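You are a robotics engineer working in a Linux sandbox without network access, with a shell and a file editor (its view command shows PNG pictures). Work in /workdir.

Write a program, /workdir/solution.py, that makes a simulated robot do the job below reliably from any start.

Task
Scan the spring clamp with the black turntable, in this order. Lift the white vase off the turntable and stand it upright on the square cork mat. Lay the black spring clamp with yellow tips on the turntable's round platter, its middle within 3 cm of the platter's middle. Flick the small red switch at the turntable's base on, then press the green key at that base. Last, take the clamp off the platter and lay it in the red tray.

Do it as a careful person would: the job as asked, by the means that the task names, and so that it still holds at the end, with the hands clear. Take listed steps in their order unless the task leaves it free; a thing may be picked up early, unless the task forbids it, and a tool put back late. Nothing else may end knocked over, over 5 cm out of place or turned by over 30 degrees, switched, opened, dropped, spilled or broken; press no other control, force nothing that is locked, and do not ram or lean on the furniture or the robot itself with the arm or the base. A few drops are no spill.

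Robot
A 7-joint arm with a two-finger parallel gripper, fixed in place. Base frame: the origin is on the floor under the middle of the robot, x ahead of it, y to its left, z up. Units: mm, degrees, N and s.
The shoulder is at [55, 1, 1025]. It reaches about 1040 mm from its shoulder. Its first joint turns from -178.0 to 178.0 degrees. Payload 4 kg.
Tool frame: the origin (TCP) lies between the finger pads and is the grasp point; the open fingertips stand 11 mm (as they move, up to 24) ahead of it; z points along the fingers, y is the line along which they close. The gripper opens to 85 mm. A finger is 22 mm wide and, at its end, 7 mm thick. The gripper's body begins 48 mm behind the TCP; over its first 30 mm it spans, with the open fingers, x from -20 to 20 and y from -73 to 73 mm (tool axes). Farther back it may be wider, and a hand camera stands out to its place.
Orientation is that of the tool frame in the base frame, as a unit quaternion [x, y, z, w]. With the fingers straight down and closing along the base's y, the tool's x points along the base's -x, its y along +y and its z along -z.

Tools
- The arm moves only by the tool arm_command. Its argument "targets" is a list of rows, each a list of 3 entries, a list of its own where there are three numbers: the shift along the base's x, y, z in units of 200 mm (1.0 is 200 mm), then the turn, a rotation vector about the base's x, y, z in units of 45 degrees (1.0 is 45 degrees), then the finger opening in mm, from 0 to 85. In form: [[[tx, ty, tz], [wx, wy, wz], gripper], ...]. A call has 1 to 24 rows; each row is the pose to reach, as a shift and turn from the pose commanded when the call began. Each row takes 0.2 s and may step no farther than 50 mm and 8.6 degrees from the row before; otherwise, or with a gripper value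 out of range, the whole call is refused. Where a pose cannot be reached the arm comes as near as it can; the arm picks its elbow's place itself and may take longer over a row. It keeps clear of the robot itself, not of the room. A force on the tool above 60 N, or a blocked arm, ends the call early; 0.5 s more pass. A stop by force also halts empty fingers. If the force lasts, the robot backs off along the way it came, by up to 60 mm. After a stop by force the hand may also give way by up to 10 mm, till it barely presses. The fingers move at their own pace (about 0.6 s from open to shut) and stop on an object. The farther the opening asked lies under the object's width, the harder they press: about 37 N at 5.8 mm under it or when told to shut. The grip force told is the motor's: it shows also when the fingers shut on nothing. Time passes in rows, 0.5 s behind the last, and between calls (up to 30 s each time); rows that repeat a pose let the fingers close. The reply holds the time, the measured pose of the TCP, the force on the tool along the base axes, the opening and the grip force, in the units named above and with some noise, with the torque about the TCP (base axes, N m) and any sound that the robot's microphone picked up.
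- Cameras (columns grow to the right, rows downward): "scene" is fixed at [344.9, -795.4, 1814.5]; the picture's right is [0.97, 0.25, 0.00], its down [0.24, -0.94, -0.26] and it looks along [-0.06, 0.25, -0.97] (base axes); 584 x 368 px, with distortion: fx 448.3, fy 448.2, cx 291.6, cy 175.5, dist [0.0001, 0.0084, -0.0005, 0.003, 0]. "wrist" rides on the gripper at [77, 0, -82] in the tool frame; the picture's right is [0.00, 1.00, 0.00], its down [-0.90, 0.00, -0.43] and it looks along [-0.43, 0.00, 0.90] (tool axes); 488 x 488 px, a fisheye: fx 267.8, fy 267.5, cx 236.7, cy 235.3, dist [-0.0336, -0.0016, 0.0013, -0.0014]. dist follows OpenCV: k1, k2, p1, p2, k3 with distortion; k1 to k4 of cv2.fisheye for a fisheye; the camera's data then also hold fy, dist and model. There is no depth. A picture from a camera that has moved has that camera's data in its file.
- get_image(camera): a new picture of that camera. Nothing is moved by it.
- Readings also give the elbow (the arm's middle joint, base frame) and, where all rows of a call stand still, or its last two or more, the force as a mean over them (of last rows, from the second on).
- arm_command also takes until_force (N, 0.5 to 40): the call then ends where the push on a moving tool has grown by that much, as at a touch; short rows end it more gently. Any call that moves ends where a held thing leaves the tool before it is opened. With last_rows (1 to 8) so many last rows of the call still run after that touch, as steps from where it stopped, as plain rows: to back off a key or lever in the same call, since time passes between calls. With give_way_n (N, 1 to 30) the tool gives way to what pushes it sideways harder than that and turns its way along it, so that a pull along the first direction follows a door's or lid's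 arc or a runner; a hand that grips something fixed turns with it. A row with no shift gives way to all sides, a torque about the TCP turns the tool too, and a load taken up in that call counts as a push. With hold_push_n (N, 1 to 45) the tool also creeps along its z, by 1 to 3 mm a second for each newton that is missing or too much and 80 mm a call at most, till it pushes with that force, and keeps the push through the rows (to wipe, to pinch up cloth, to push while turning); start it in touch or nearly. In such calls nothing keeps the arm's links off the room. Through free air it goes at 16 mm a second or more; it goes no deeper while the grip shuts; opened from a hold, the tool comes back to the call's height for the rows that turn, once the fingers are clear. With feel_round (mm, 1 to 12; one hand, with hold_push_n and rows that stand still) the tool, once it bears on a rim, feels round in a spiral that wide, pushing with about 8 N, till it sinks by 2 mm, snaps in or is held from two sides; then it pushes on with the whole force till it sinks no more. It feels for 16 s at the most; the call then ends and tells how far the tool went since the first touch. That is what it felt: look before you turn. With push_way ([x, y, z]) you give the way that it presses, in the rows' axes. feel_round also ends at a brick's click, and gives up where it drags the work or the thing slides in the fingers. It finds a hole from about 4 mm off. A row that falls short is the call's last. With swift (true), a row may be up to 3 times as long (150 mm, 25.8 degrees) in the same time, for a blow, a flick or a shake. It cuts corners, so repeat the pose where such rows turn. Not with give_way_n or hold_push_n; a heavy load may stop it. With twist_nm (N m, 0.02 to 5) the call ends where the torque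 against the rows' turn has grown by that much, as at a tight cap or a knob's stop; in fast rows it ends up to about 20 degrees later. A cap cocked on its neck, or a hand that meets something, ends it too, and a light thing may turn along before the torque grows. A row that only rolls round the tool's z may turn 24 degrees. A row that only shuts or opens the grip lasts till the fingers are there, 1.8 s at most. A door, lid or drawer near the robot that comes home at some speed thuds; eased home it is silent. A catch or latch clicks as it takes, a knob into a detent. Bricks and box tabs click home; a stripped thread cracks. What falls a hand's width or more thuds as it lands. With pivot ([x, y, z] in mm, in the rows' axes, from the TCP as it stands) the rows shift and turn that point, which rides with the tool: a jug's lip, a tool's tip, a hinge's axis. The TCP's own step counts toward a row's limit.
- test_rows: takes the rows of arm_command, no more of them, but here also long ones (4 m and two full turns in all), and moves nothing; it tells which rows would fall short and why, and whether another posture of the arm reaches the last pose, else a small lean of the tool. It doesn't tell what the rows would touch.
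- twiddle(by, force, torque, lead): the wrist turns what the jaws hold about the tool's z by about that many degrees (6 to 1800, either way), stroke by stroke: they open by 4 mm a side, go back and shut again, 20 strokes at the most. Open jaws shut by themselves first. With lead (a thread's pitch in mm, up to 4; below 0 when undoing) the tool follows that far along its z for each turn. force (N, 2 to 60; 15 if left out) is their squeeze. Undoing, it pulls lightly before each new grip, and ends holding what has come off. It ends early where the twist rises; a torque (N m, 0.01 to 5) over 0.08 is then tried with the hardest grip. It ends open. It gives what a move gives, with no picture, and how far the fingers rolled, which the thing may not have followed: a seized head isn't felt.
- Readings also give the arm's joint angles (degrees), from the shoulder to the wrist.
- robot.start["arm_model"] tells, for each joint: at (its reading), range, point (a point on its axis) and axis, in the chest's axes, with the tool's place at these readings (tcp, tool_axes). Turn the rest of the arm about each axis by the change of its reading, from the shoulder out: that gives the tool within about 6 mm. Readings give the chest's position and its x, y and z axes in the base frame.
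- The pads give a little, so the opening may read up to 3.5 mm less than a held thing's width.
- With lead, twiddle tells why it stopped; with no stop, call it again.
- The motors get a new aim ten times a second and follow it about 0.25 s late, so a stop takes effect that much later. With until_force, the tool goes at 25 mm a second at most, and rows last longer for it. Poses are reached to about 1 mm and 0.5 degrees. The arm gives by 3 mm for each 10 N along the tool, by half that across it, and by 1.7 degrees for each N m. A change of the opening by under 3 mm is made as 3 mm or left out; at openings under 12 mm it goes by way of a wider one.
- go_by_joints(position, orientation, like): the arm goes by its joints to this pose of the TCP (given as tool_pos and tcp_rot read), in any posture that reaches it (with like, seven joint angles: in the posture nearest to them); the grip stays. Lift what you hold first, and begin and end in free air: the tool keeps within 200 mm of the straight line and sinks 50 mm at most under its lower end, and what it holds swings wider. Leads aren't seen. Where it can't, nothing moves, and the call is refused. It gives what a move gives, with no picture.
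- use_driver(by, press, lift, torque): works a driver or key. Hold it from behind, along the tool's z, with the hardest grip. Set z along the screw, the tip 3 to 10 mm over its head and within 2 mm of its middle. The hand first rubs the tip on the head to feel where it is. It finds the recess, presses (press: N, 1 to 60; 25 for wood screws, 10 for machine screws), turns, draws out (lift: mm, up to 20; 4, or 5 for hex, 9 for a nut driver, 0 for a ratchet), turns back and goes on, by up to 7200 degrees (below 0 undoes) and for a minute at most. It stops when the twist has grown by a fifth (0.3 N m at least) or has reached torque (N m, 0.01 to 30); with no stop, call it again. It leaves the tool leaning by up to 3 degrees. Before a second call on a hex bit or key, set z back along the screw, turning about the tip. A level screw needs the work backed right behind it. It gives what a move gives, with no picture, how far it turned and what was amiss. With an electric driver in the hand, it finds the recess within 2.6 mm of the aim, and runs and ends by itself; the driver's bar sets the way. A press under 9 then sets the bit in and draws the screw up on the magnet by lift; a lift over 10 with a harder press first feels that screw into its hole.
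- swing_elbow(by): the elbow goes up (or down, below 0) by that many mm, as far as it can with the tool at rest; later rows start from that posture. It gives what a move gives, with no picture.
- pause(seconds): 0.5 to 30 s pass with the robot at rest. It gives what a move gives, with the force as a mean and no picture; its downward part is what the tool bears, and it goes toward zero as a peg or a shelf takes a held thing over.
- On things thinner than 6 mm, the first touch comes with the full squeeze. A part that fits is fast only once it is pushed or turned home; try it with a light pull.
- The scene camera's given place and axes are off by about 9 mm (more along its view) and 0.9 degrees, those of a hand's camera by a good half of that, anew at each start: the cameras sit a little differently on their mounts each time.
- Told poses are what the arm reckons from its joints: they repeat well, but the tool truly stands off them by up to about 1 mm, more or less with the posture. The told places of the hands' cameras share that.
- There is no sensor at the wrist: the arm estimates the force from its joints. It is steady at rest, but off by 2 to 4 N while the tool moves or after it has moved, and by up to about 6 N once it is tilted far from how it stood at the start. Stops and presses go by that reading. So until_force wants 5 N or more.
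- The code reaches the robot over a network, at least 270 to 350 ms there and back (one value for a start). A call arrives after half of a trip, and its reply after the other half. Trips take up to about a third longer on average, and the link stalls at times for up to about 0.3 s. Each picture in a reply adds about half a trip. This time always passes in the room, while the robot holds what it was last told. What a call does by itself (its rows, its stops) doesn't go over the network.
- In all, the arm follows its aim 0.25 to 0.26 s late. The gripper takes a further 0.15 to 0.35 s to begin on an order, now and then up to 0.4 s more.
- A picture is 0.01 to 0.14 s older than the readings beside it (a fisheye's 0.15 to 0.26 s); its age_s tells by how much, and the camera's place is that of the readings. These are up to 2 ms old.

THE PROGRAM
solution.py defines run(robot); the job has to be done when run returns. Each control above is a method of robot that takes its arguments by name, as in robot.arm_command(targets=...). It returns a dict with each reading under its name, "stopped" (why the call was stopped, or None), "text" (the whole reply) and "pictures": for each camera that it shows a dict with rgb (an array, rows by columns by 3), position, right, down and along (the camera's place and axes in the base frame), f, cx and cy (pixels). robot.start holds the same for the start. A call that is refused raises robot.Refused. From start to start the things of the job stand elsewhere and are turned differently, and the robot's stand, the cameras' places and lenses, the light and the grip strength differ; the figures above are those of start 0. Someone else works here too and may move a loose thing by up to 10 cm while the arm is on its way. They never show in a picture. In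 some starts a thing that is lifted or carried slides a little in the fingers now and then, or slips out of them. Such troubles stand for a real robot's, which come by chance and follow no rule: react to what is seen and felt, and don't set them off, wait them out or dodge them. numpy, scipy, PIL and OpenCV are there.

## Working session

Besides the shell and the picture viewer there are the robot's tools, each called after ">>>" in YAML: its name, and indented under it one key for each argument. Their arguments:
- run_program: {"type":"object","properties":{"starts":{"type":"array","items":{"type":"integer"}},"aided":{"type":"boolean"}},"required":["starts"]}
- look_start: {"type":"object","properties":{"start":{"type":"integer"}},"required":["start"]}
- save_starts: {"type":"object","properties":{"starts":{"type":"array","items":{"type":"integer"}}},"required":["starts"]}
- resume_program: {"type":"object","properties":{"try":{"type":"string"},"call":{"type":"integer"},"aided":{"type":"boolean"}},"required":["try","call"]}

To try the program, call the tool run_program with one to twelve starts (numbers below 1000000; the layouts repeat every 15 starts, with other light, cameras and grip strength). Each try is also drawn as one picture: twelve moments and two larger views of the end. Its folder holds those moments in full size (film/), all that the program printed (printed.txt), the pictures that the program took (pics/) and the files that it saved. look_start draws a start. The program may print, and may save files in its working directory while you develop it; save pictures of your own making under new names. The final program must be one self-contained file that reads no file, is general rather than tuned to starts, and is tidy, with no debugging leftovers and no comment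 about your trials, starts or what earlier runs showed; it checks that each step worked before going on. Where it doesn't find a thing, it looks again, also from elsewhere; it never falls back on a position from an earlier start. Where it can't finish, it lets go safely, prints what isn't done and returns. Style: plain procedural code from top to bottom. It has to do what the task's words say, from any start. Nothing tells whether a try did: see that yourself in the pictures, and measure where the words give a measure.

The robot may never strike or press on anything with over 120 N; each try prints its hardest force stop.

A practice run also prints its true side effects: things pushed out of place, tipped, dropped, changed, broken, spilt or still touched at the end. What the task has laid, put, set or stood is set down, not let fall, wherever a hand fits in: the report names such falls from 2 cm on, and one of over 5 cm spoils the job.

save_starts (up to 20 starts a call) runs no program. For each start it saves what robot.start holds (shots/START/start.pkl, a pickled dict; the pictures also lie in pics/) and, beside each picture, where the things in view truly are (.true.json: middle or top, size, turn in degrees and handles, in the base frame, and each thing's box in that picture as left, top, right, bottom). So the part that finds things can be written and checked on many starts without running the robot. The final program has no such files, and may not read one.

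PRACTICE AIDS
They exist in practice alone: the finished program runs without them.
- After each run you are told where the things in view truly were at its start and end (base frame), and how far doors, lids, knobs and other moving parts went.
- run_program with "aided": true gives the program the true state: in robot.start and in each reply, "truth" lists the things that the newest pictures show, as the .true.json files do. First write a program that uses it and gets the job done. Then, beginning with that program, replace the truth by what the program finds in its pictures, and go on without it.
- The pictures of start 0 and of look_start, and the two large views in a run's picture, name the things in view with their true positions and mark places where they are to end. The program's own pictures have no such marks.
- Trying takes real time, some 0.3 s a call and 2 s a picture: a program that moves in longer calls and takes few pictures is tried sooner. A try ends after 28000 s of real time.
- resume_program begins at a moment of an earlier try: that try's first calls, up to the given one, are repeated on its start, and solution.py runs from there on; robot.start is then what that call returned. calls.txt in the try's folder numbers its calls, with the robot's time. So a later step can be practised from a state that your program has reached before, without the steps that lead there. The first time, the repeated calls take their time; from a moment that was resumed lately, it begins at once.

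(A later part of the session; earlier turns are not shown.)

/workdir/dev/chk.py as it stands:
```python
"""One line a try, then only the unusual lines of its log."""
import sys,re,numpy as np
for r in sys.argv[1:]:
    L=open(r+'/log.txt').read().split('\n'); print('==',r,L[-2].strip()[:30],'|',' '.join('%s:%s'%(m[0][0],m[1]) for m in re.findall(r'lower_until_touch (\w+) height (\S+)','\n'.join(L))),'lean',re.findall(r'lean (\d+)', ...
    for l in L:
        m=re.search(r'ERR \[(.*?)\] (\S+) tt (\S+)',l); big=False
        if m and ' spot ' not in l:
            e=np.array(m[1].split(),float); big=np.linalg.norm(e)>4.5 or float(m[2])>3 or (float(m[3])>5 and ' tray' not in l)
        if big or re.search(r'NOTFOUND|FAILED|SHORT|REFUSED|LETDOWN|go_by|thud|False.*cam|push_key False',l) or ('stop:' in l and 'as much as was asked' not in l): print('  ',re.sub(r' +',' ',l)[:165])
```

```bash
cd /workdir && ls runs | tail -20 && python dev/chk.py runs/010_* 2>&1 | head -150
```

```text
007_start1
007_start12
007_start2
007_start5
007_start9
008_start9
009_start4
009_start9
010_start0
010_start1
010_start10
010_start11
010_start12
010_start13
010_start14
010_start3
010_start5
010_start6
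010_start7
010_start8
== runs/010_start0 212.7  END cpu 19 | v:1.1 c:-0.3 c:-11.0 lean ['10'] cal ['[ 0.1  1.4 -0.9] 0.3'] room ['19'] elbow 1124
    190.9 update_grip [ 110.2 -869.5 792. ] yaw -133 tilt 10 ERR [ 0.6 -2.8 -4. ] 1.6 tt 12 q[0.25 0.49] w 59.2
== runs/010_start1 224.7  END cpu 19 | v:0.4 c:-0.4 c:1.0 lean ['0'] cal ['[-0.  -1.1 -0.4] 0.1'] room ['13'] elbow 1147
    59.1 update mat NOTFOUND q[0.08 1. ] [466.3 268.9 719.6] yaw 9 tilt 0 ERR [-0.7 -1.1 -0.4] 0.1 tt 0
    65.1 update clamp NOTFOUND q[1. 0.6] [406.4 377.6 719.6] yaw 0 tilt 0 ERR [-0.6 -0.6 -0.4] 0.5 tt 2
== runs/010_start10 263.4  END cpu 21 | v:-1.1 c:20.5 c:20.5 c:20.5 c:20.5 c:20.3 c:0.9 lean ['0'] cal ['[-0.2 -0.1  0.1] 0.1'] room ['51'] elbow 998
    58.0 update_grip [ 372.3 -380.3 745.2] yaw -130 tilt 12 ERR [ 4.3 7.7 -7.8] 0.0 tt 1 q[0.68 0.74] w 58.8
    60.4 update_grip [ 365.6 -392.9 763.3] yaw -130 tilt 11 ERR [-4.4 -7.9 8.3] 0.0 tt 11 q[0.63 1. ] w 58.8
    60.4 update mat NOTFOUND q[0.03 1. ] [ 368. -387.4 720.1] yaw 71 tilt 0 ERR [0. 0.6 0.1] 0.3 tt 0
    72.3 update_grip [ 373.1 -383.4 744.8] yaw -130 tilt 10 ERR [ 3.1 6.6 -8.2] 0.0 tt 0 q[0.66 0.74] w 58.8
    74.8 update_grip [ 365.3 -392.1 762.7] yaw -131 tilt 9 ERR [-3.7 -7.1 6.7] 0.0 tt 10 q[0.64 0.98] w 58.8
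    74.8 update mat NOTFOUND q[0.04 1. ] [ 368.1 -387.2 720.1] yaw 71 tilt 0 ERR [0.1 0.8 0.1] 0.1 tt 0
    112.7 update_grip [ 699.7 -106.2 831.9] yaw -10 tilt 0 ERR [-2.3 0.4 19.9] 2.3 tt 1 q[0.4 0.68] w 58.8
    115.0 update_grip [ 699.6 -106.1 810.8] yaw -10 tilt 0 ERR [-2.7 0.5 19.8] 2.8 tt 1 q[0.4 0.68] w 58.8
    125.0 update_grip [ 698.7 -105.3 810.3] yaw -10 tilt 0 ERR [-2.6 0.3 20.3] 2.7 tt 1 q[0.4 0.68] w 58.8
    135.6 update_grip [ 698.7 -106.2 810.9] yaw -10 tilt 0 ERR [-2.7 0.5 19.9] 2.7 tt 1 q[0.4 0.68] w 58.8
    141.2 update_grip [ 698.8 -105.6 810.5] yaw -10 tilt 0 ERR [-2.2 0. 20.5] 2.1 tt 1 q[0.4 0.68] w 58.8
    146.7 update_grip [ 698.6 -105.5 810.6] yaw -10 tilt 0 ERR [-2.4 0.1 19.6] 2.1 tt 1 q[0.4 0.68] w 58.8
== runs/010_start11 331.9  END cpu 19 | v:-0.8 c:2.2 c:2.0 lean ['0'] cal ['[-0.2  2.3 -0.9] 0.4'] room ['83'] elbow 1105
    200.7 SHORT oached as far as the arm can: row 7 (row 7: joint 7 at its end (1 is at the shoulder); short by 18.0 mm and 3.0 degrees) [-45. 84. -88. 55. -91. -58. 17
    204.6 SHORT oached as far as the arm can: row 2 (row 2: joint 7 at its end (1 is at the shoulder); short by 17.0 mm and 0.0 degrees) [-45. 84. -91. 54. -89. -60. 17
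    206.0 SHORT oached as far as the arm can: row 2 (row 2: joint 7 at its end (1 is at the shoulder); short by 18.0 mm and 0.0 degrees) [-45. 82. -95. 54. -89. -64. 17
    207.3 SHORT oached as far as the arm can: row 1 (row 1: joint 7 at its end (1 is at the shoulder); short by 22.0 mm and 3.0 degrees) [-45. 83. -97. 54. -86. -66. 17
    209.8 SHORT roached as far as the arm can: row 1 (row 1: joint 7 at its end (1 is at the shoulder); short by 6.0 mm and 0.0 degrees) [-44. 82. -97. 54. -86. -66. 17
    210.9 SHORT oached as far as the arm can: row 1 (row 1: joint 7 at its end (1 is at the shoulder); short by 10.0 mm and 0.0 degrees) [-45. 80. -95. 53. -90. -66. 17
    211.9 SHORT oached as far as the arm can: row 1 (row 1: joint 7 at its end (1 is at the shoulder); short by 20.0 mm and 2.0 degrees) [-45. 80. -95. 54. -90. -66. 17
    213.0 travel FAILED [ 822. -246. 912.] [-45 80 -95 54 -90 -66 176] elbow z 1105
    213.0 SHORT oached as far as the arm can: row 1 (row 1: joint 7 at its end (1 is at the shoulder); short by 20.0 mm and 3.0 degrees) [-45. 80. -95. 54. -90. -66. 17
    215.2 SHORT roached as far as the arm can: row 1 (row 1: joint 7 at its end (1 is at the shoulder); short by 9.0 mm and 0.0 degrees) [-45. 80. -97. 53. -89. -68. 17
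    216.3 SHORT oached as far as the arm can: row 2 (row 2: joint 7 at its end (1 is at the shoulder); short by 23.0 mm and 0.0 degrees) [ -44. 79. -102. 53. -86. -72. 
    217.6 SHORT oached as far as the arm can: row 1 (row 1: joint 7 at its end (1 is at the shoulder); short by 21.0 mm and 3.0 degrees) [ -45. 79. -102. 52. -87. -72. 
    220.3 SHORT oached as far as the arm can: row 1 (row 1: joint 7 at its end (1 is at the shoulder); short by 12.0 mm and 0.0 degrees) [ -45. 79. -102. 52. -87. -72. 
    221.3 SHORT oached as far as the arm can: row 1 (row 1: joint 7 at its end (1 is at the shoulder); short by 23.0 mm and 0.0 degrees) [ -45. 77. -100. 52. -89. -71. 
    222.3 SHORT oached as far as the arm can: row 1 (row 1: joint 7 at its end (1 is at the shoulder); short by 22.0 mm and 3.0 degrees) [ -45. 78. -100. 52. -89. -71. 
    223.3 travel FAILED [ 815. -250. 956.] [ -45 78 -100 52 -89 -71 176] elbow z 1122
    223.3 SHORT oached as far as the arm can: row 1 (row 1: joint 7 at its end (1 is at the shoulder); short by 22.0 mm and 3.0 degrees) [ -46. 78. -100. 53. -89. -70. 
    225.7 SHORT roached as far as the arm can: row 1 (row 1: joint 7 at its end (1 is at the shoulder); short by 9.0 mm and 0.0 degrees) [-45. 76. -98. 52. -91. -70. 17
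    226.8 SHORT oached as far as the arm can: row 1 (row 1: joint 7 at its end (1 is at the shoulder); short by 17.0 mm and 0.0 degrees) [-45. 76. -98. 52. -91. -71. 17
    227.8 SHORT oached as far as the arm can: row 1 (row 1: joint 7 at its end (1 is at the shoulder); short by 22.0 mm and 3.0 degrees) [ -45. 78. -104. 52. -86. -73. 
    230.2 SHORT oached as far as the arm can: row 1 (row 1: joint 7 at its end (1 is at the shoulder); short by 11.0 mm and 0.0 degrees) [ -45. 76. -101. 51. -89. -72. 
    231.2 SHORT oached as far as the arm can: row 1 (row 1: joint 7 at its end (1 is at the shoulder); short by 16.0 mm and 0.0 degrees) [ -45. 76. -101. 51. -89. -73. 
    232.3 SHORT oached as far as the arm can: row 1 (row 1: joint 7 at its end (1 is at the shoulder); short by 21.0 mm and 2.0 degrees) [ -45. 77. -104. 51. -86. -74. 
    233.3 travel FAILED [ 810. -260. 980.] [ -45 77 -104 51 -86 -74 176] elbow z 1124
    233.3 SHORT oached as far as the arm can: row 1 (row 1: joint 7 at its end (1 is at the shoulder); short by 21.0 mm and 2.0 degrees) [ -45. 77. -104. 51. -86. -74. 
    235.7 SHORT oached as far as the arm can: row 1 (row 1: joint 7 at its end (1 is at the shoulder); short by 14.0 mm and 0.0 degrees) [ -45. 75. -101. 51. -90. -73. 
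    236.8 SHORT oached as far as the arm can: row 1 (row 1: joint 7 at its end (1 is at the shoulder); short by 23.0 mm and 0.0 degrees) [ -45. 75. -101. 50. -90. -73. 
    237.8 SHORT oached as far as the arm can: row 1 (row 1: joint 7 at its end (1 is at the shoulder); short by 21.0 mm and 2.0 degrees) [ -45. 76. -104. 50. -86. -75. 
    240.3 SHORT oached as far as the arm can: row 1 (row 1: joint 7 at its end (1 is at the shoulder); short by 11.0 mm and 0.0 degrees) [ -45. 77. -106. 50. -85. -76. 
    241.3 SHORT oached as far as the arm can: row 1 (row 1: joint 7 at its end (1 is at the shoulder); short by 19.0 mm and 0.0 degrees) [ -44. 76. -106. 50. -85. -76. 
    242.4 SHORT oached as far as the arm can: row 1 (row 1: joint 7 at its end (1 is at the shoulder); short by 21.0 mm and 2.0 degrees) [ -45. 76. -106. 50. -85. -76. 
    243.4 travel FAILED [ 808. -266. 996.] [ -45 76 -106 50 -85 -76 176] elbow z 1129
    243.4 SHORT oached as far as the arm can: row 1 (row 1: joint 7 at its end (1 is at the shoulder); short by 21.0 mm and 2.0 degrees) [ -45. 75. -103. 50. -88. -74. 
    245.8 SHORT roached as far as the arm can: row 1 (row 1: joint 7 at its end (1 is at the shoulder); short by 9.0 mm and 0.0 degrees) [ -46. 74. -102. 50. -89. -74. 
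    246.9 SHORT oached as far as the arm can: row 1 (row 1: joint 7 at its end (1 is at the shoulder); short by 16.0 mm and 0.0 degrees) [ -45. 74. -102. 50. -90. -74. 
    248.0 SHORT oached as far as the arm can: row 1 (row 1: joint 7 at its end (1 is at the shoulder); short by 22.0 mm and 3.0 degrees) [ -45. 75. -105. 50. -86. -76. 
    250.5 SHORT oached as far as the arm can: row 1 (row 1: joint 7 at its end (1 is at the shoulder); short by 13.0 mm and 0.0 degrees) [ -45. 74. -103. 49. -89. -75. 
    251.6 SHORT oached as far as the arm can: row 1 (row 1: joint 7 at its end (1 is at the shoulder); short by 10.0 mm and 0.0 degrees) [ -46. 74. -103. 50. -89. -75. 
    252.6 SHORT oached as far as the arm can: row 1 (row 1: joint 7 at its end (1 is at the shoulder); short by 22.0 mm and 3.0 degrees) [ -46. 74. -103. 50. -89. -74. 
    253.6 travel FAILED [ 805. -271. 1012.] [ -46 74 -103 50 -89 -74 175] elbow z 1148
    253.6 SHORT oached as far as the arm can: row 1 (row 1: joint 7 at its end (1 is at the shoulder); short by 22.0 mm and 3.0 degrees) [ -46. 75. -106. 50. -86. -76. 
    256.0 SHORT roached as far as the arm can: row 1 (row 1: joint 7 at its end (1 is at the shoulder); short by 9.0 mm and 0.0 degrees) [ -46. 74. -104. 49. -89. -75. 
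    257.0 SHORT oached as far as the arm can: row 1 (row 1: joint 7 at its end (1 is at the shoulder); short by 18.0 mm and 0.0 degrees) [ -46. 73. -103. 49. -89. -75. 
    258.1 SHORT oached as far as the arm can: row 1 (row 1: joint 7 at its end (1 is at the shoulder); short by 22.0 mm and 3.0 degrees) [ -46. 73. -103. 49. -89. -75. 
    260.4 SHORT oached as far as the arm can: row 1 (row 1: joint 7 at its end (1 is at the shoulder); short by 14.0 mm and 0.0 degrees) [ -46. 73. -104. 48. -89. -76. 
    261.4 SHORT roached as far as the arm can: row 1 (row 1: joint 7 at its end (1 is at the shoulder); short by 9.0 mm and 0.0 degrees) [ -45. 72. -103. 48. -89. -76. 
    262.5 SHORT oached as far as the arm can: row 1 (row 1: joint 7 at its end (1 is at the shoulder); short by 23.0 mm and 3.0 degrees) [ -45. 73. -104. 48. -88. -76. 
    263.6 travel FAILED [ 802. -277. 1029.] [ -45 73 -104 48 -88 -76 175] elbow z 1155
    263.6 SHORT oached as far as the arm can: row 1 (row 1: joint 7 at its end (1 is at the shoulder); short by 23.0 mm and 3.0 degrees) [ -45. 74. -106. 48. -86. -77. 
    266.2 SHORT roached as far as the arm can: row 1 (row 1: joint 7 at its end (1 is at the shoulder); short by 7.0 mm and 0.0 degrees) [ -46. 72. -103. 48. -90. -76. 
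    269.3 REFUSED go_by_joints it found no way there; nothing moved
    269.3 SHORT oached as far as the arm can: row 1 (row 1: joint 7 at its end (1 is at the shoulder); short by 23.0 mm and 3.0 degrees) [ -46. 72. -105. 48. -88. -76. 
    275.2 REFUSED go_by_joints it found no way there; nothing moved
    275.2 SHORT oached as far as the arm can: row 1 (row 1: joint 7 at its end (1 is at the shoulder); short by 21.0 mm and 2.0 degrees) [ -45. 73. -107. 48. -86. -78. 
    276.6 travel FAILED [ 800. -279. 1038.] [ -45 73 -107 48 -86 -78 176] elbow z 1153
    276.6 SHORT oached as far as the arm can: row 1 (row 1: joint 7 at its end (1 is at the shoulder); short by 21.0 mm and 2.0 degrees) [ -46. 72. -105. 48. -88. -76. 
    281.5 REFUSED go_by_joints it found no way there; nothing moved
    281.5 SHORT oached as far as the arm can: row 1 (row 1: joint 7 at its end (1 is at the shoulder); short by 23.0 mm and 2.0 degrees) [ -46. 72. -106. 48. -87. -77. 
    286.6 REFUSED go_by_joints it found no way there; nothing moved
    286.6 SHORT oached as far as the arm can: row 1 (row 1: joint 7 at its end (1 is at the shoulder); short by 21.0 mm and 2.0 degrees) [ -46. 72. -104. 48. -89. -76. 
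    288.0 travel FAILED [ 800. -280. 1038.] [ -46 72 -104 48 -89 -76 176] elbow z 1161
    300.1 REFUSED go_by_joints it found no way there; nothing moved
    314.0 let_down LETDOWN clamp
    320.3 POSTURE go_by_joints [-7. 37. 0. 66. 2. 43. -4.]
== runs/010_start12 216.6  END cpu 20 | v:0.0 c:7.2 c:-2.0 lean ['2'] cal ['[0.3 1.2 0.1] 0.3'] room ['8'] elbow 1142
    96.5 update_grip [766.9 -34.3 814.6] yaw 0 tilt 0 ERR [-1.1 0.5 5.6] 0.0 tt 5 q[0.25 1. ] w 55.9
    99.0 update_grip [771.6 -32.8 812. ] yaw -0 tilt 1 ERR [-1.4 1. 6. ] 0.0 tt 5 q[0.25 1. ] w 55.5
== runs/010_start13 228.9  END cpu 18 | v:-7.9 c:0.1 c:-2.1 lean ['2'] cal ['[0.8 0.7 0.2] 0.3'] room ['52'] elbow 1153
    59.0 update_grip [ 94.4 -512.6 747.1] yaw -100 tilt 2 ERR [ 0.4 -0.6 -5.9] 0.0 tt 0 q[0.65 0.76] w 59.1
    64.1 update_grip [ 98.1 -513.6 753.1] yaw -0 tilt 5 ERR [ 4.1 1.4 -6.9] 0.0 tt 2 q[0.63 0.73] w 59.1
    68.6 update_grip [ 92.4 -508.9 751.7] yaw -90 tilt 5 ERR [-0.6 3.1 -8.3] 0.0 tt 3 q[0.69 0.75] w 59.1
    73.5 update_grip [ 97.3 -510.2 755.8] yaw -0 tilt 6 ERR [ 4.3 2.8 -7.2] 0.0 tt 3 q[0.66 0.74] w 59.1
    77.9 update_grip [ 94.4 -509. 752.5] yaw -90 tilt 6 ERR [ 0.4 3. -8.5] 0.0 tt 3 q[0.72 0.72] w 59.1
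== runs/010_start14 203.5  END cpu 20 | v:0.1 c:-0.0 c:-3.7 lean ['4'] cal ['[-0.1 -0.4  0.4] 0.0'] room ['37'] elbow 1111
== runs/010_start3 224.3  END cpu 14 | v:2.0 c:-0.2 lean ['0'] cal ['[ 0.4  1.7 -2.6] 0.6'] room ['35'] elbow 1117
    93.5 update_grip [ 619.4 -618.3 808. ] yaw -50 tilt 0 ERR [ 0.1 2.8 -4. ] 3.9 tt 2 q[0.27 0.5 ] w 58.7
== runs/010_start5 255.6  END cpu 23 | v:0.1 c:2.2 c:-0.0 c:-8.1 lean ['8'] cal ['[0.6 0.5 0.5] 0.0'] room ['59'] elbow 1057
    232.1 update_grip [868. 356.1 791.1] yaw 69 tilt 8 ERR [1.7 2.9 6.1] 0.5 tt 9 q[0.22 0.5 ] w 58.4
== runs/010_start6 253.4  END cpu 20 | v:-8.6 c:12.3 c:12.2 c:12.1 c:12.3 c:12.3 c:-1.4 lean ['2'] cal ['[-1.6  0.7 -1.3] 0.1'] room ['19'] elbow 1161
    57.8 update_grip [ 529.4 -516.9 744.1] yaw -61 tilt 4 ERR [-3.6 -0.9 -8.9] 0.0 tt 0 q[0.66 0.62] w 59.3
    61.3 update_grip [ 535.4 -511. 748.8] yaw -10 tilt 9 ERR [ 2.4 6. -10.2] 0.0 tt 4 q[0.66 0.66] w 59.3
    64.8 update_grip [ 528.3 -516.5 754.3] yaw -50 tilt 7 ERR [-7.7 -2.5 -8.7] 0.0 tt 6 q[0.66 0.66] w 59.3
    67.8 update_grip [ 533.1 -513.7 754.2] yaw -10 tilt 5 ERR [ 1.1 3.3 -8.8] 0.0 tt 2 q[0.66 0.66] w 59.3
    70.7 update_grip [ 529.6 -514.8 753. ] yaw -50 tilt 4 ERR [-5.4 0.2 -7. ] 0.0 tt 4 q[0.64 0.64] w 59.3
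    106.7 update_grip [ 768.3 -104.9 821.3] yaw -10 tilt 0 ERR [-3.3 0.6 10.3] 1.0 tt 2 q[0.35 0.97] w 59.3
    108.9 update_grip [ 769.9 -106. 809.9] yaw -10 tilt 0 ERR [-2.7 0.5 10.9] 1.1 tt 1 q[0.36 0.96] w 59.3
    116.0 update_grip [ 768.4 -106.1 809.4] yaw -10 tilt 0 ERR [-3.2 0.4 10.4] 0.6 tt 1 q[0.35 0.97] w 59.3
    122.6 update_grip [ 768.4 -105.5 809.6] yaw -10 tilt 0 ERR [-3.2 0. 10.6] 1.2 tt 1 q[0.35 0.97] w 59.3
    128.9 update_grip [ 768.7 -106.2 810. ] yaw -10 tilt 0 ERR [-2.9 0.3 11. ] 1.2 tt 1 q[0.35 0.96] w 59.3
    142.1 update_grip [ 768.6 -105.9 809.8] yaw -11 tilt 0 ERR [-3. -0.4 10.8] 1.7 tt 1 q[0.35 0.96] w 59.3
== runs/010_start7 214.3  END cpu 19 | v:-0.3 c:0.4 c:0.9 lean ['0'] cal ['[ 1.9 -0.5  0.3] 0.1'] room ['8'] elbow 1196
    63.6 update_grip [448.8 74.3 754.1] yaw -20 tilt 4 ERR [ 4.8 4.3 -0.9] 0.0 tt 0 q[0.58 1. ] w 58.7
== runs/010_start8 107.1  END cpu 14 |  lean [] cal ['[-0.3  0.6 -0.1] 0.3'] room [] elbow 1215
    52.3 stop: stopped in row 5: the held thing left the tool; the commanded pose is now the measured one [-0.6, -0.5, 2.7] [554.4, 573.3, 880.9] 46.4
    61.6 let_down LETDOWN vase
    61.6 pick vase FAILED w 85.2 f 0.1
    63.1 update vase ok q[1. 0.71] [504.2 507.6 786.9] yaw 0 tilt 0 ERR [ 7.2 12.6 19.9] 0.0 tt 102
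    66.3 update vase NOTFOUND q[1. 0.23] [504.2 507.6 786.9] yaw 0 tilt 0 ERR [ 7.2 12.6 19.9] 0.0 tt 102
    70.7 update vase ok q[1. 0.63] [505.3 509.6 786.9] yaw 8 tilt 0 ERR [ 8.3 14.6 19.9] 0.0 tt 102
    70.7 SHORT oached as far as the arm can: row 6 (row 6: joint 7 at its end (1 is at the shoulder); short by 11.0 mm and 5.0 degrees) [ -3. 85. -120. 88. -94. -86. 17
    78.2 POSTURE go_by_joints [ 20. 30. -3. 81. -43. 62. 90.]
    89.3 update vase NOTFOUND q[1. 0.37] [505.3 509.6 786.9] yaw 8 tilt 0 ERR [ 8.3 14.6 19.9] 0.0 tt 102
    93.5 update vase ok q[1. 0.7] [505.7 510.3 786.9] yaw -32 tilt 0 ERR [ 8.7 15.3 19.9] 0.0 tt 102
    97.4 update vase NOTFOUND q[1. 0.38] [505.7 510.3 786.9] yaw -32 tilt 0 ERR [ 8.7 15.3 19.9] 0.0 tt 102
    101.5 update vase ok q[1. 0.72] [506.6 510.4 786.9] yaw 8 tilt 0 ERR [ 9.6 15.4 19.9] 0.0 tt 102
    104.8 update vase NOTFOUND q[1. 0.41] [506.6 510.4 786.9] yaw 8 tilt 0 ERR [ 9.6 15.4 19.9] 0.0 tt 102
```

```bash
cd /workdir && wc -l dev/p*.py && cat dev/p4_job.py
```

```text
  200 dev/p0_head.py
  306 dev/p1_vision.py
  169 dev/p2_move.py
   57 dev/p3_aided.py
  214 dev/p3_look.py
  378 dev/p4_job.py
   76 dev/p9_debug.py
 1400 total

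# ---------------------------------------------------------------- planning the grasps

APPROACH = 90.0
RELEASE_GAP = 11.0


def backed_off(pose, distance):
    return shifted(pose, -distance * pose[1][:, 2])


def crowding(pose, opening, points, distances=(0, 30, 60, APPROACH)):
    """A cost for the hand's nearness to other things as it comes in along its fingers."""
    room = min(hand_clearance(backed_off(pose, d), opening, points) for d in distances)
    return 100.0 if room < 2 else max(25 - room, 0) / 4 + max(10 - room, 0) ** 2 / 2


def cheapest(options, extra_cost):
    """The best of (cost, choice) pairs, adding the costly extra term only where it can matter."""
    best = np.inf, None
    for cost, choice in sorted(options, key=lambda option: option[0]):
        if cost >= min(best[0], 100):
            break
        cost += extra_cost(choice)
        if cost < best[0]:
            best = cost, choice
    return best


def vase_spot():
    """The mat's middle, or a little aside of it where the hand will need room for the clamp."""
    spot = world["mat"][0] + MAT[2] * UP
    if "clamp" in world:
        away = (spot - world["clamp"][0]) * [1, 1, 0]
        distance = np.linalg.norm(away)
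        spot = spot + away / distance * np.clip(140 - distance, 0, 15)
    return spot


def plan_vase_placing(grip):
    spot, points = vase_spot(), obstacles("vase", "mat")
    options = []
    for yaw in range(0, 360, 10):
        pose = compose(flat_pose(*spot, yaw), inverse(grip))
        options.append((max(strain(pose), strain(shifted(pose, 60 * UP))), pose))
    return cheapest(options, lambda pose: crowding(pose, FULL_OPEN, points))


def plan_platter_placing(grip):
    spot = world["turntable"][0] + PLATTER_TOP * UP
    points = obstacles("clamp", "turntable")
    options = []
    for yaw in range(0, 360, 10):
        pose = compose(flat_pose(*spot, yaw), inverse(grip))
        options.append((max(strain(pose), strain(shifted(pose, 30 * UP))) + abs(wrap(yaw - radial(spot))) / 30, pose))
    return cheapest(options, lambda pose: crowding(pose, 75, points))


def plan_tray_placing(grip):
    """Along the tray and flat, or turned and leaning as little as the arm's reach demands."""
    tray = world["tray"]
    points = obstacles("clamp")
    across = heading(radial(tray[0]) - 90)
    options = []
    for end, skew, lean in itertools.product((0, 180), range(-20, 21, 5), range(0, 25, 2)):
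        rotation = turn(across, lean) @ turn(UP, yaw_of(tray) + end + skew)
        load = SURFACE["clamp"] @ rotation.T @ tray[1]
        low, high = load.min(axis=0), load.max(axis=0)
        room = np.min(np.array(TRAY[:2]) - TRAY_WALL - (high - low)[:2] / 2)
        spot = placed(tray, [*(-(low + high)[:2] / 2), TRAY_WALL + 3 - low[2]])
        pose = compose((spot, rotation), inverse(grip))
        if room > 4:
            cost = max(strain(pose), strain(shifted(pose, 45 * UP)))
            options.append((cost + 1.5 * lean + abs(skew) / 10 + 2 * max(10 - room, 0), pose))
    return cheapest(options, lambda pose: crowding(pose, 70, points))


def vase_grasps():
    """Poses with the pads on the vase's shoulder, above its centre of mass."""
    foot = world["vase"][0]
    for swing, tilt in itertools.product(range(-75, 76, 15), (35, 40, 45, 50)):
        rotation = tool_rotation(radial(foot) + swing, tilt)
        pad_corner = rotation @ [-11, 0, fingertip_lead(62)]
        position = foot + 48 * UP - 4 * heading(radial(foot) + swing) - pad_corner
        yield abs(swing) / 30 + abs(tilt - 45) / 5, (position, rotation), FULL_OPEN


def clamp_grasps():
    """Poses with the pads on both sides of the clamp's hinge, where squeezing does not open it."""
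    clamp = world["clamp"]
    floor = resting("clamp", clamp)[0][2]
    for end, tilt, opening, ahead in itertools.product((0, 180), range(0, 46, 5), (78, 70, 65), (0, 8, 16)):
        rotation = tool_rotation(end, tilt)
        pad_corner = rotation @ [-11, 0, fingertip_lead(54)]
        reach_ahead = np.interp(tilt, [0, 20, 30, 45], [11, 9, 5, 0])
        corner = [CLAMP_PIVOT + ahead, 0, 2] - reach_ahead * heading(end)
        cost = abs(tilt - 25) / 8 + end / 90 + (78 - opening) ** 2 / 12 + ahead / 1.5
        pose = compose(clamp, (corner - pad_corner, rotation))
        yield cost, shifted(pose, max(floor + 1.5 - lowest_point(pose, 54), 0) * UP), opening


HELD_WIDTH = {"vase": (36, 72), "clamp": (45, 68)}


def plan_grasp(name, plan_placing):
    """The grasp that is easiest both to take and to set down again."""
    points = obstacles(name, "turntable") if world[name][0][2] > world["bench"] + 50 else obstacles(name)
    options = [(cost + max(strain(pose), strain(shifted(pose, 40 * UP))), (pose, opening))
               for cost, pose, opening in (vase_grasps() if name == "vase" else clamp_grasps())]
    cost, grasp = cheapest(options, lambda grasp: crowding(*grasp, points)
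                           + min(plan_placing(compose(inverse(grasp[0]), world[name]))[0], 60))
    if cost >= 100:
        raise Trouble(f"the hand finds no way to grasp the {name}")
    return grasp


# ---------------------------------------------------------------- picking and placing

def holding(name):
    return HELD_WIDTH[name][0] < arm["reading"]["width"] < HELD_WIDTH[name][1]


def slipped(name):
    return "left the tool" in str(arm["reading"]["stopped"]) or not holding(name)


def pick(name, plan_placing):
    """Grasp and lift a thing, looking again at each stage of the approach."""
    grasp, opening = plan_grasp(name, plan_placing)
    set_opening(opening)
    grip = compose(inverse(grasp), world[name])
    if not travel(backed_off(grasp, APPROACH)):
        return False
    for distance in (45, 0, None):
        expected = world[name]
        steady = update(look("wrist"), name) and difference(name, world[name], expected) < (12 if distance else 7)
        if steady and distance is not None:
            shift = world[name][0] - expected[0]
            grasp = shifted(grasp, shift) if name == "vase" else compose(world[name], inverse(grip))
            steady = move(backed_off(grasp, distance), 10, until_force=15)
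        if not steady:
            move(backed_off(grasp, APPROACH), 15)
            return False
    set_opening(0)
    if holding(name):
        arm["held"] = name, compose(inverse(tool_pose()), world[name])
        arm["taken from"] = tool_pose()
        move(shifted(arm["aim"], 25 * UP), 8)
        if not slipped(name):
            return True
    let_down(name)
    return False


def lower_until_touch(goal, name):
    """Lower the held thing till something bears it, and tell how far above the goal that was."""
    floor = resting(name, compose(goal, arm["held"][1]))[0][2]
    depth = 14 if name == "vase" else max(lowest_point(goal, arm["reading"]["width"]) - floor, 0) + 8
    near, deepest = shifted(goal, 14 * UP), shifted(goal, -depth * UP)
    for _ in range(4):
        before = felt_force()
        path = straight(arm["aim"], near, 6) if arm["aim"][0][2] > near[0][2] else []
        ended = follow(path + straight(path[-1] if path else arm["aim"], deepest, 1.5), until_force=9)
        height = tool_pose()[0][2] - goal[0][2]
        if ended or slipped(name) or height < 3 or felt_force()[2] - before[2] > 1.5:
            break
    return height


def let_go(name):
    """Open the fingers and draw them back the way they came."""
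    if arm["held"]:
        world[name] = resting(name, compose(tool_pose(), arm["held"][1]))
    arm["held"] = None
    set_opening(FULL_OPEN if name == "vase" else np.clip(arm["reading"]["width"] + RELEASE_GAP, 68, FULL_OPEN))
    move(backed_off(arm["aim"], APPROACH), 15)


def let_down(name):
    """Give a grasp up on the spot; whatever is still between the fingers is lowered first."""
    set_opening(0)
    if arm["held"] and holding(name):
        pose = compose(tool_pose(), arm["held"][1])
        lower_until_touch(shifted(tool_pose(), resting(name, pose)[0] - pose[0]), name)
    let_go(name)


def set_down(name, support, plan_placing):
    """Carry the held thing to its support, making sure to the last of both the support and the grip."""
    hover = {"mat": 24, "turntable": 24, "tray": 55}[support]
    looked_again = False
    for attempt in range(8):
        cost, goal = plan_placing(arm["held"][1])
        if cost >= 100:
            break
        arrived = travel(shifted(goal, hover * UP))
        if slipped(name):
            return let_down(name)
        if not arrived:
            continue
        view = look("wrist")
        expected = world[support], world[name]
        update_grip(view)
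        if not update(view, support) and not looked_again:
            locate(support)
            looked_again = True
        elif difference(support, world[support], expected[0]) < 7 and (world[name] is expected[1] or attempt > 3):
            if lower_until_touch(goal, name) < 12 or attempt > 4 or slipped(name):
                return let_go(name)
            move(shifted(goal, (hover + 10) * UP), 8)
    raise Trouble(f"the hand finds no way to set the {name} down on the {support}")


def transfer(name, support, plan_placing, in_place):
    """Bring a thing to its support, till it is seen to lie there."""
    for _ in range(10):
        locate(name)
        if in_place():
            return
        if pick(name, plan_placing):
            set_down(name, support, plan_placing)
    raise Trouble(f"the {name} does not stay on the {support}")


def vase_on_mat():
    foot = local(world["mat"], world["vase"][0])
    return world["vase"][1][2, 2] > 0.98 and np.abs(foot[:2]).max() < 25


def clamp_on_platter(tolerance=8):
    middle = local(world["turntable"], world["clamp"][0])
    return np.hypot(*middle[:2]) < tolerance and middle[2] > HOUSING[2]


def clamp_in_tray():
    points = local(world["tray"], placed(world["clamp"], SURFACE["clamp"]))
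    return np.all(np.abs(points[:, :2]) < np.array(TRAY[:2]) + 2) and points[:, 2].max() < TRAY[2] + 8


# ---------------------------------------------------------------- the controls

def look_at_controls():
    """Fix the turntable's pose from in front of it, and return that view."""
    set_opening(FULL_OPEN)
    for _ in range(3):
        expected = world["turntable"]
        target = placed(expected, [-100, 20, 40])
        travel(viewpoint(target, 210, wrap(yaw_of(expected) - radial(target)), 35))
        view = look("wrist")
        if not update(view, "turntable"):
            locate("turntable")
        elif difference("turntable", world["turntable"], expected) < 25:
            return view
    raise Trouble("the turntable's controls cannot be made out")


def flick_lever(depth):
    """Slip one fingertip under the lever, with the hand on its side, and lift till it snaps over."""
    turntable = world["turntable"]
    inward = turntable[1][:, 0]
    fingertip = placed(turntable, SWITCH_PIVOT + [depth - 16, 0, -21.5])
    options = []
    for spin in (-90, 90):
        rotation = tool_rotation(yaw_of(turntable), 55, spin)
        edge = rotation @ [0, -np.sign(rotation[2, 1]) * FULL_OPEN / 2, fingertip_lead(FULL_OPEN)]
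        options.append((fingertip - edge, rotation))
    under = min(options, key=lambda pose: abs(wrist_twist(pose)))
    before = shifted(under, -18 * inward + 3 * UP)
    if not travel(backed_off(before, 50)):
        return
    if move(before, 10, until_force=15):
        move(under, 3, until_force=10)
        clicks = arm["clicks"]
        for lift in (6, 10, 13, 16, 19, 22):
            if not move(shifted(under, lift * UP - 0.2 * min(lift, 14) * inward), 2) or arm["clicks"] > clicks:
                break
        move(shifted(tool_pose(), -20 * inward - 4 * UP), 6)
    move(backed_off(before, 60))


def push_key():
    """Push the key straight in with the tips of the shut fingers.  True if it clicked."""
    set_opening(0)
    turntable = world["turntable"]
    inward = turntable[1][:, 0]
    rotation = tool_rotation(yaw_of(turntable), 50)
    touching = placed(turntable, KEY_FACE) - rotation @ [11, 0, fingertip_lead(0)], rotation
    before = shifted(touching, -8 * inward)
    if not travel(backed_off(before, 40)):
        return False
    clicks = arm["clicks"]
    moved = update(look("wrist"), "clamp") and not clamp_on_platter(15)
    if not moved and move(before, 10, rest=2, until_force=15):
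        unloaded = felt_force()
        for depth in np.arange(1, 14, 1.5):
            move(shifted(touching, depth * inward), 2, rest=2)
            if (unloaded - felt_force()) @ inward > (8 if arm["clicks"] > clicks else 14):
                break
        move(shifted(before, -15 * inward), 8)
    move(backed_off(before, 60))
    return arm["clicks"] > clicks


# ---------------------------------------------------------------- the job

def stand_vase_on_mat():
    transfer("vase", "mat", plan_vase_placing, vase_on_mat)


def lay_clamp_on_platter():
    transfer("clamp", "turntable", plan_platter_placing, clamp_on_platter)


def ready_to_scan():
    """A view of the controls, with the clamp seen to lie in the platter's middle still."""
    view = look_at_controls()
    if not (update(view, "clamp") and clamp_on_platter(10)):
        lay_clamp_on_platter()
        view = look_at_controls()
    return view


def switch_on():
    for depth in (0, 2, 4, 1):
        if switch_is_on(ready_to_scan()):
            return
        flick_lever(depth)
    if not switch_is_on(look_at_controls()):
        raise Trouble("the switch does not stay on")


def press_key():
    for attempt in range(4):
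        if attempt:
            ready_to_scan()
        if push_key():
            return
    raise Trouble("the key does not click")


def lay_clamp_in_tray():
    set_opening(FULL_OPEN)
    transfer("clamp", "tray", plan_tray_placing, clamp_in_tray)


STEPS = (("finding the things", survey),
         ("standing the vase on the mat", stand_vase_on_mat),
         ("laying the clamp on the platter", lay_clamp_on_platter),
         ("flicking the switch on", switch_on),
         ("pressing the key", press_key),
         ("laying the clamp in the tray", lay_clamp_in_tray),
         ("checking that the vase still stands on the mat", stand_vase_on_mat))


def withdraw():
    """Put back whatever is still held, and raise the hand clear."""
    if arm["held"]:
        name = arm["held"][0]
        travel(shifted(arm["taken from"], 25 * UP))
        let_down(name)
    travel(aloft(arm["aim"]))


def run(robot):
    arm.update(robot=robot, reading=robot.start, opening=FULL_OPEN, held=None, clicks=0)
    arm["shoulder"] = np.array(robot.start["chest position"]) + [*robot.start["arm_model"]["point"][0][:2], 0]
    arm["aim"], arm["camera error"] = tool_pose(), small_pose(np.zeros(6))
    world.clear()
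    world["bench"] = BENCH_HEIGHT_GUESS
    for index, (_, step) in enumerate(STEPS):
        try:
            step()
        except (Trouble, robot.Refused) as trouble:
            print(f"Stopped: {trouble}.  Not done: {'; '.join(title for title, _ in STEPS[index:])}.")
            break
    else:
        print("Done: the vase stands on the mat, the clamp was scanned and lies in the tray.")
    withdraw()
```

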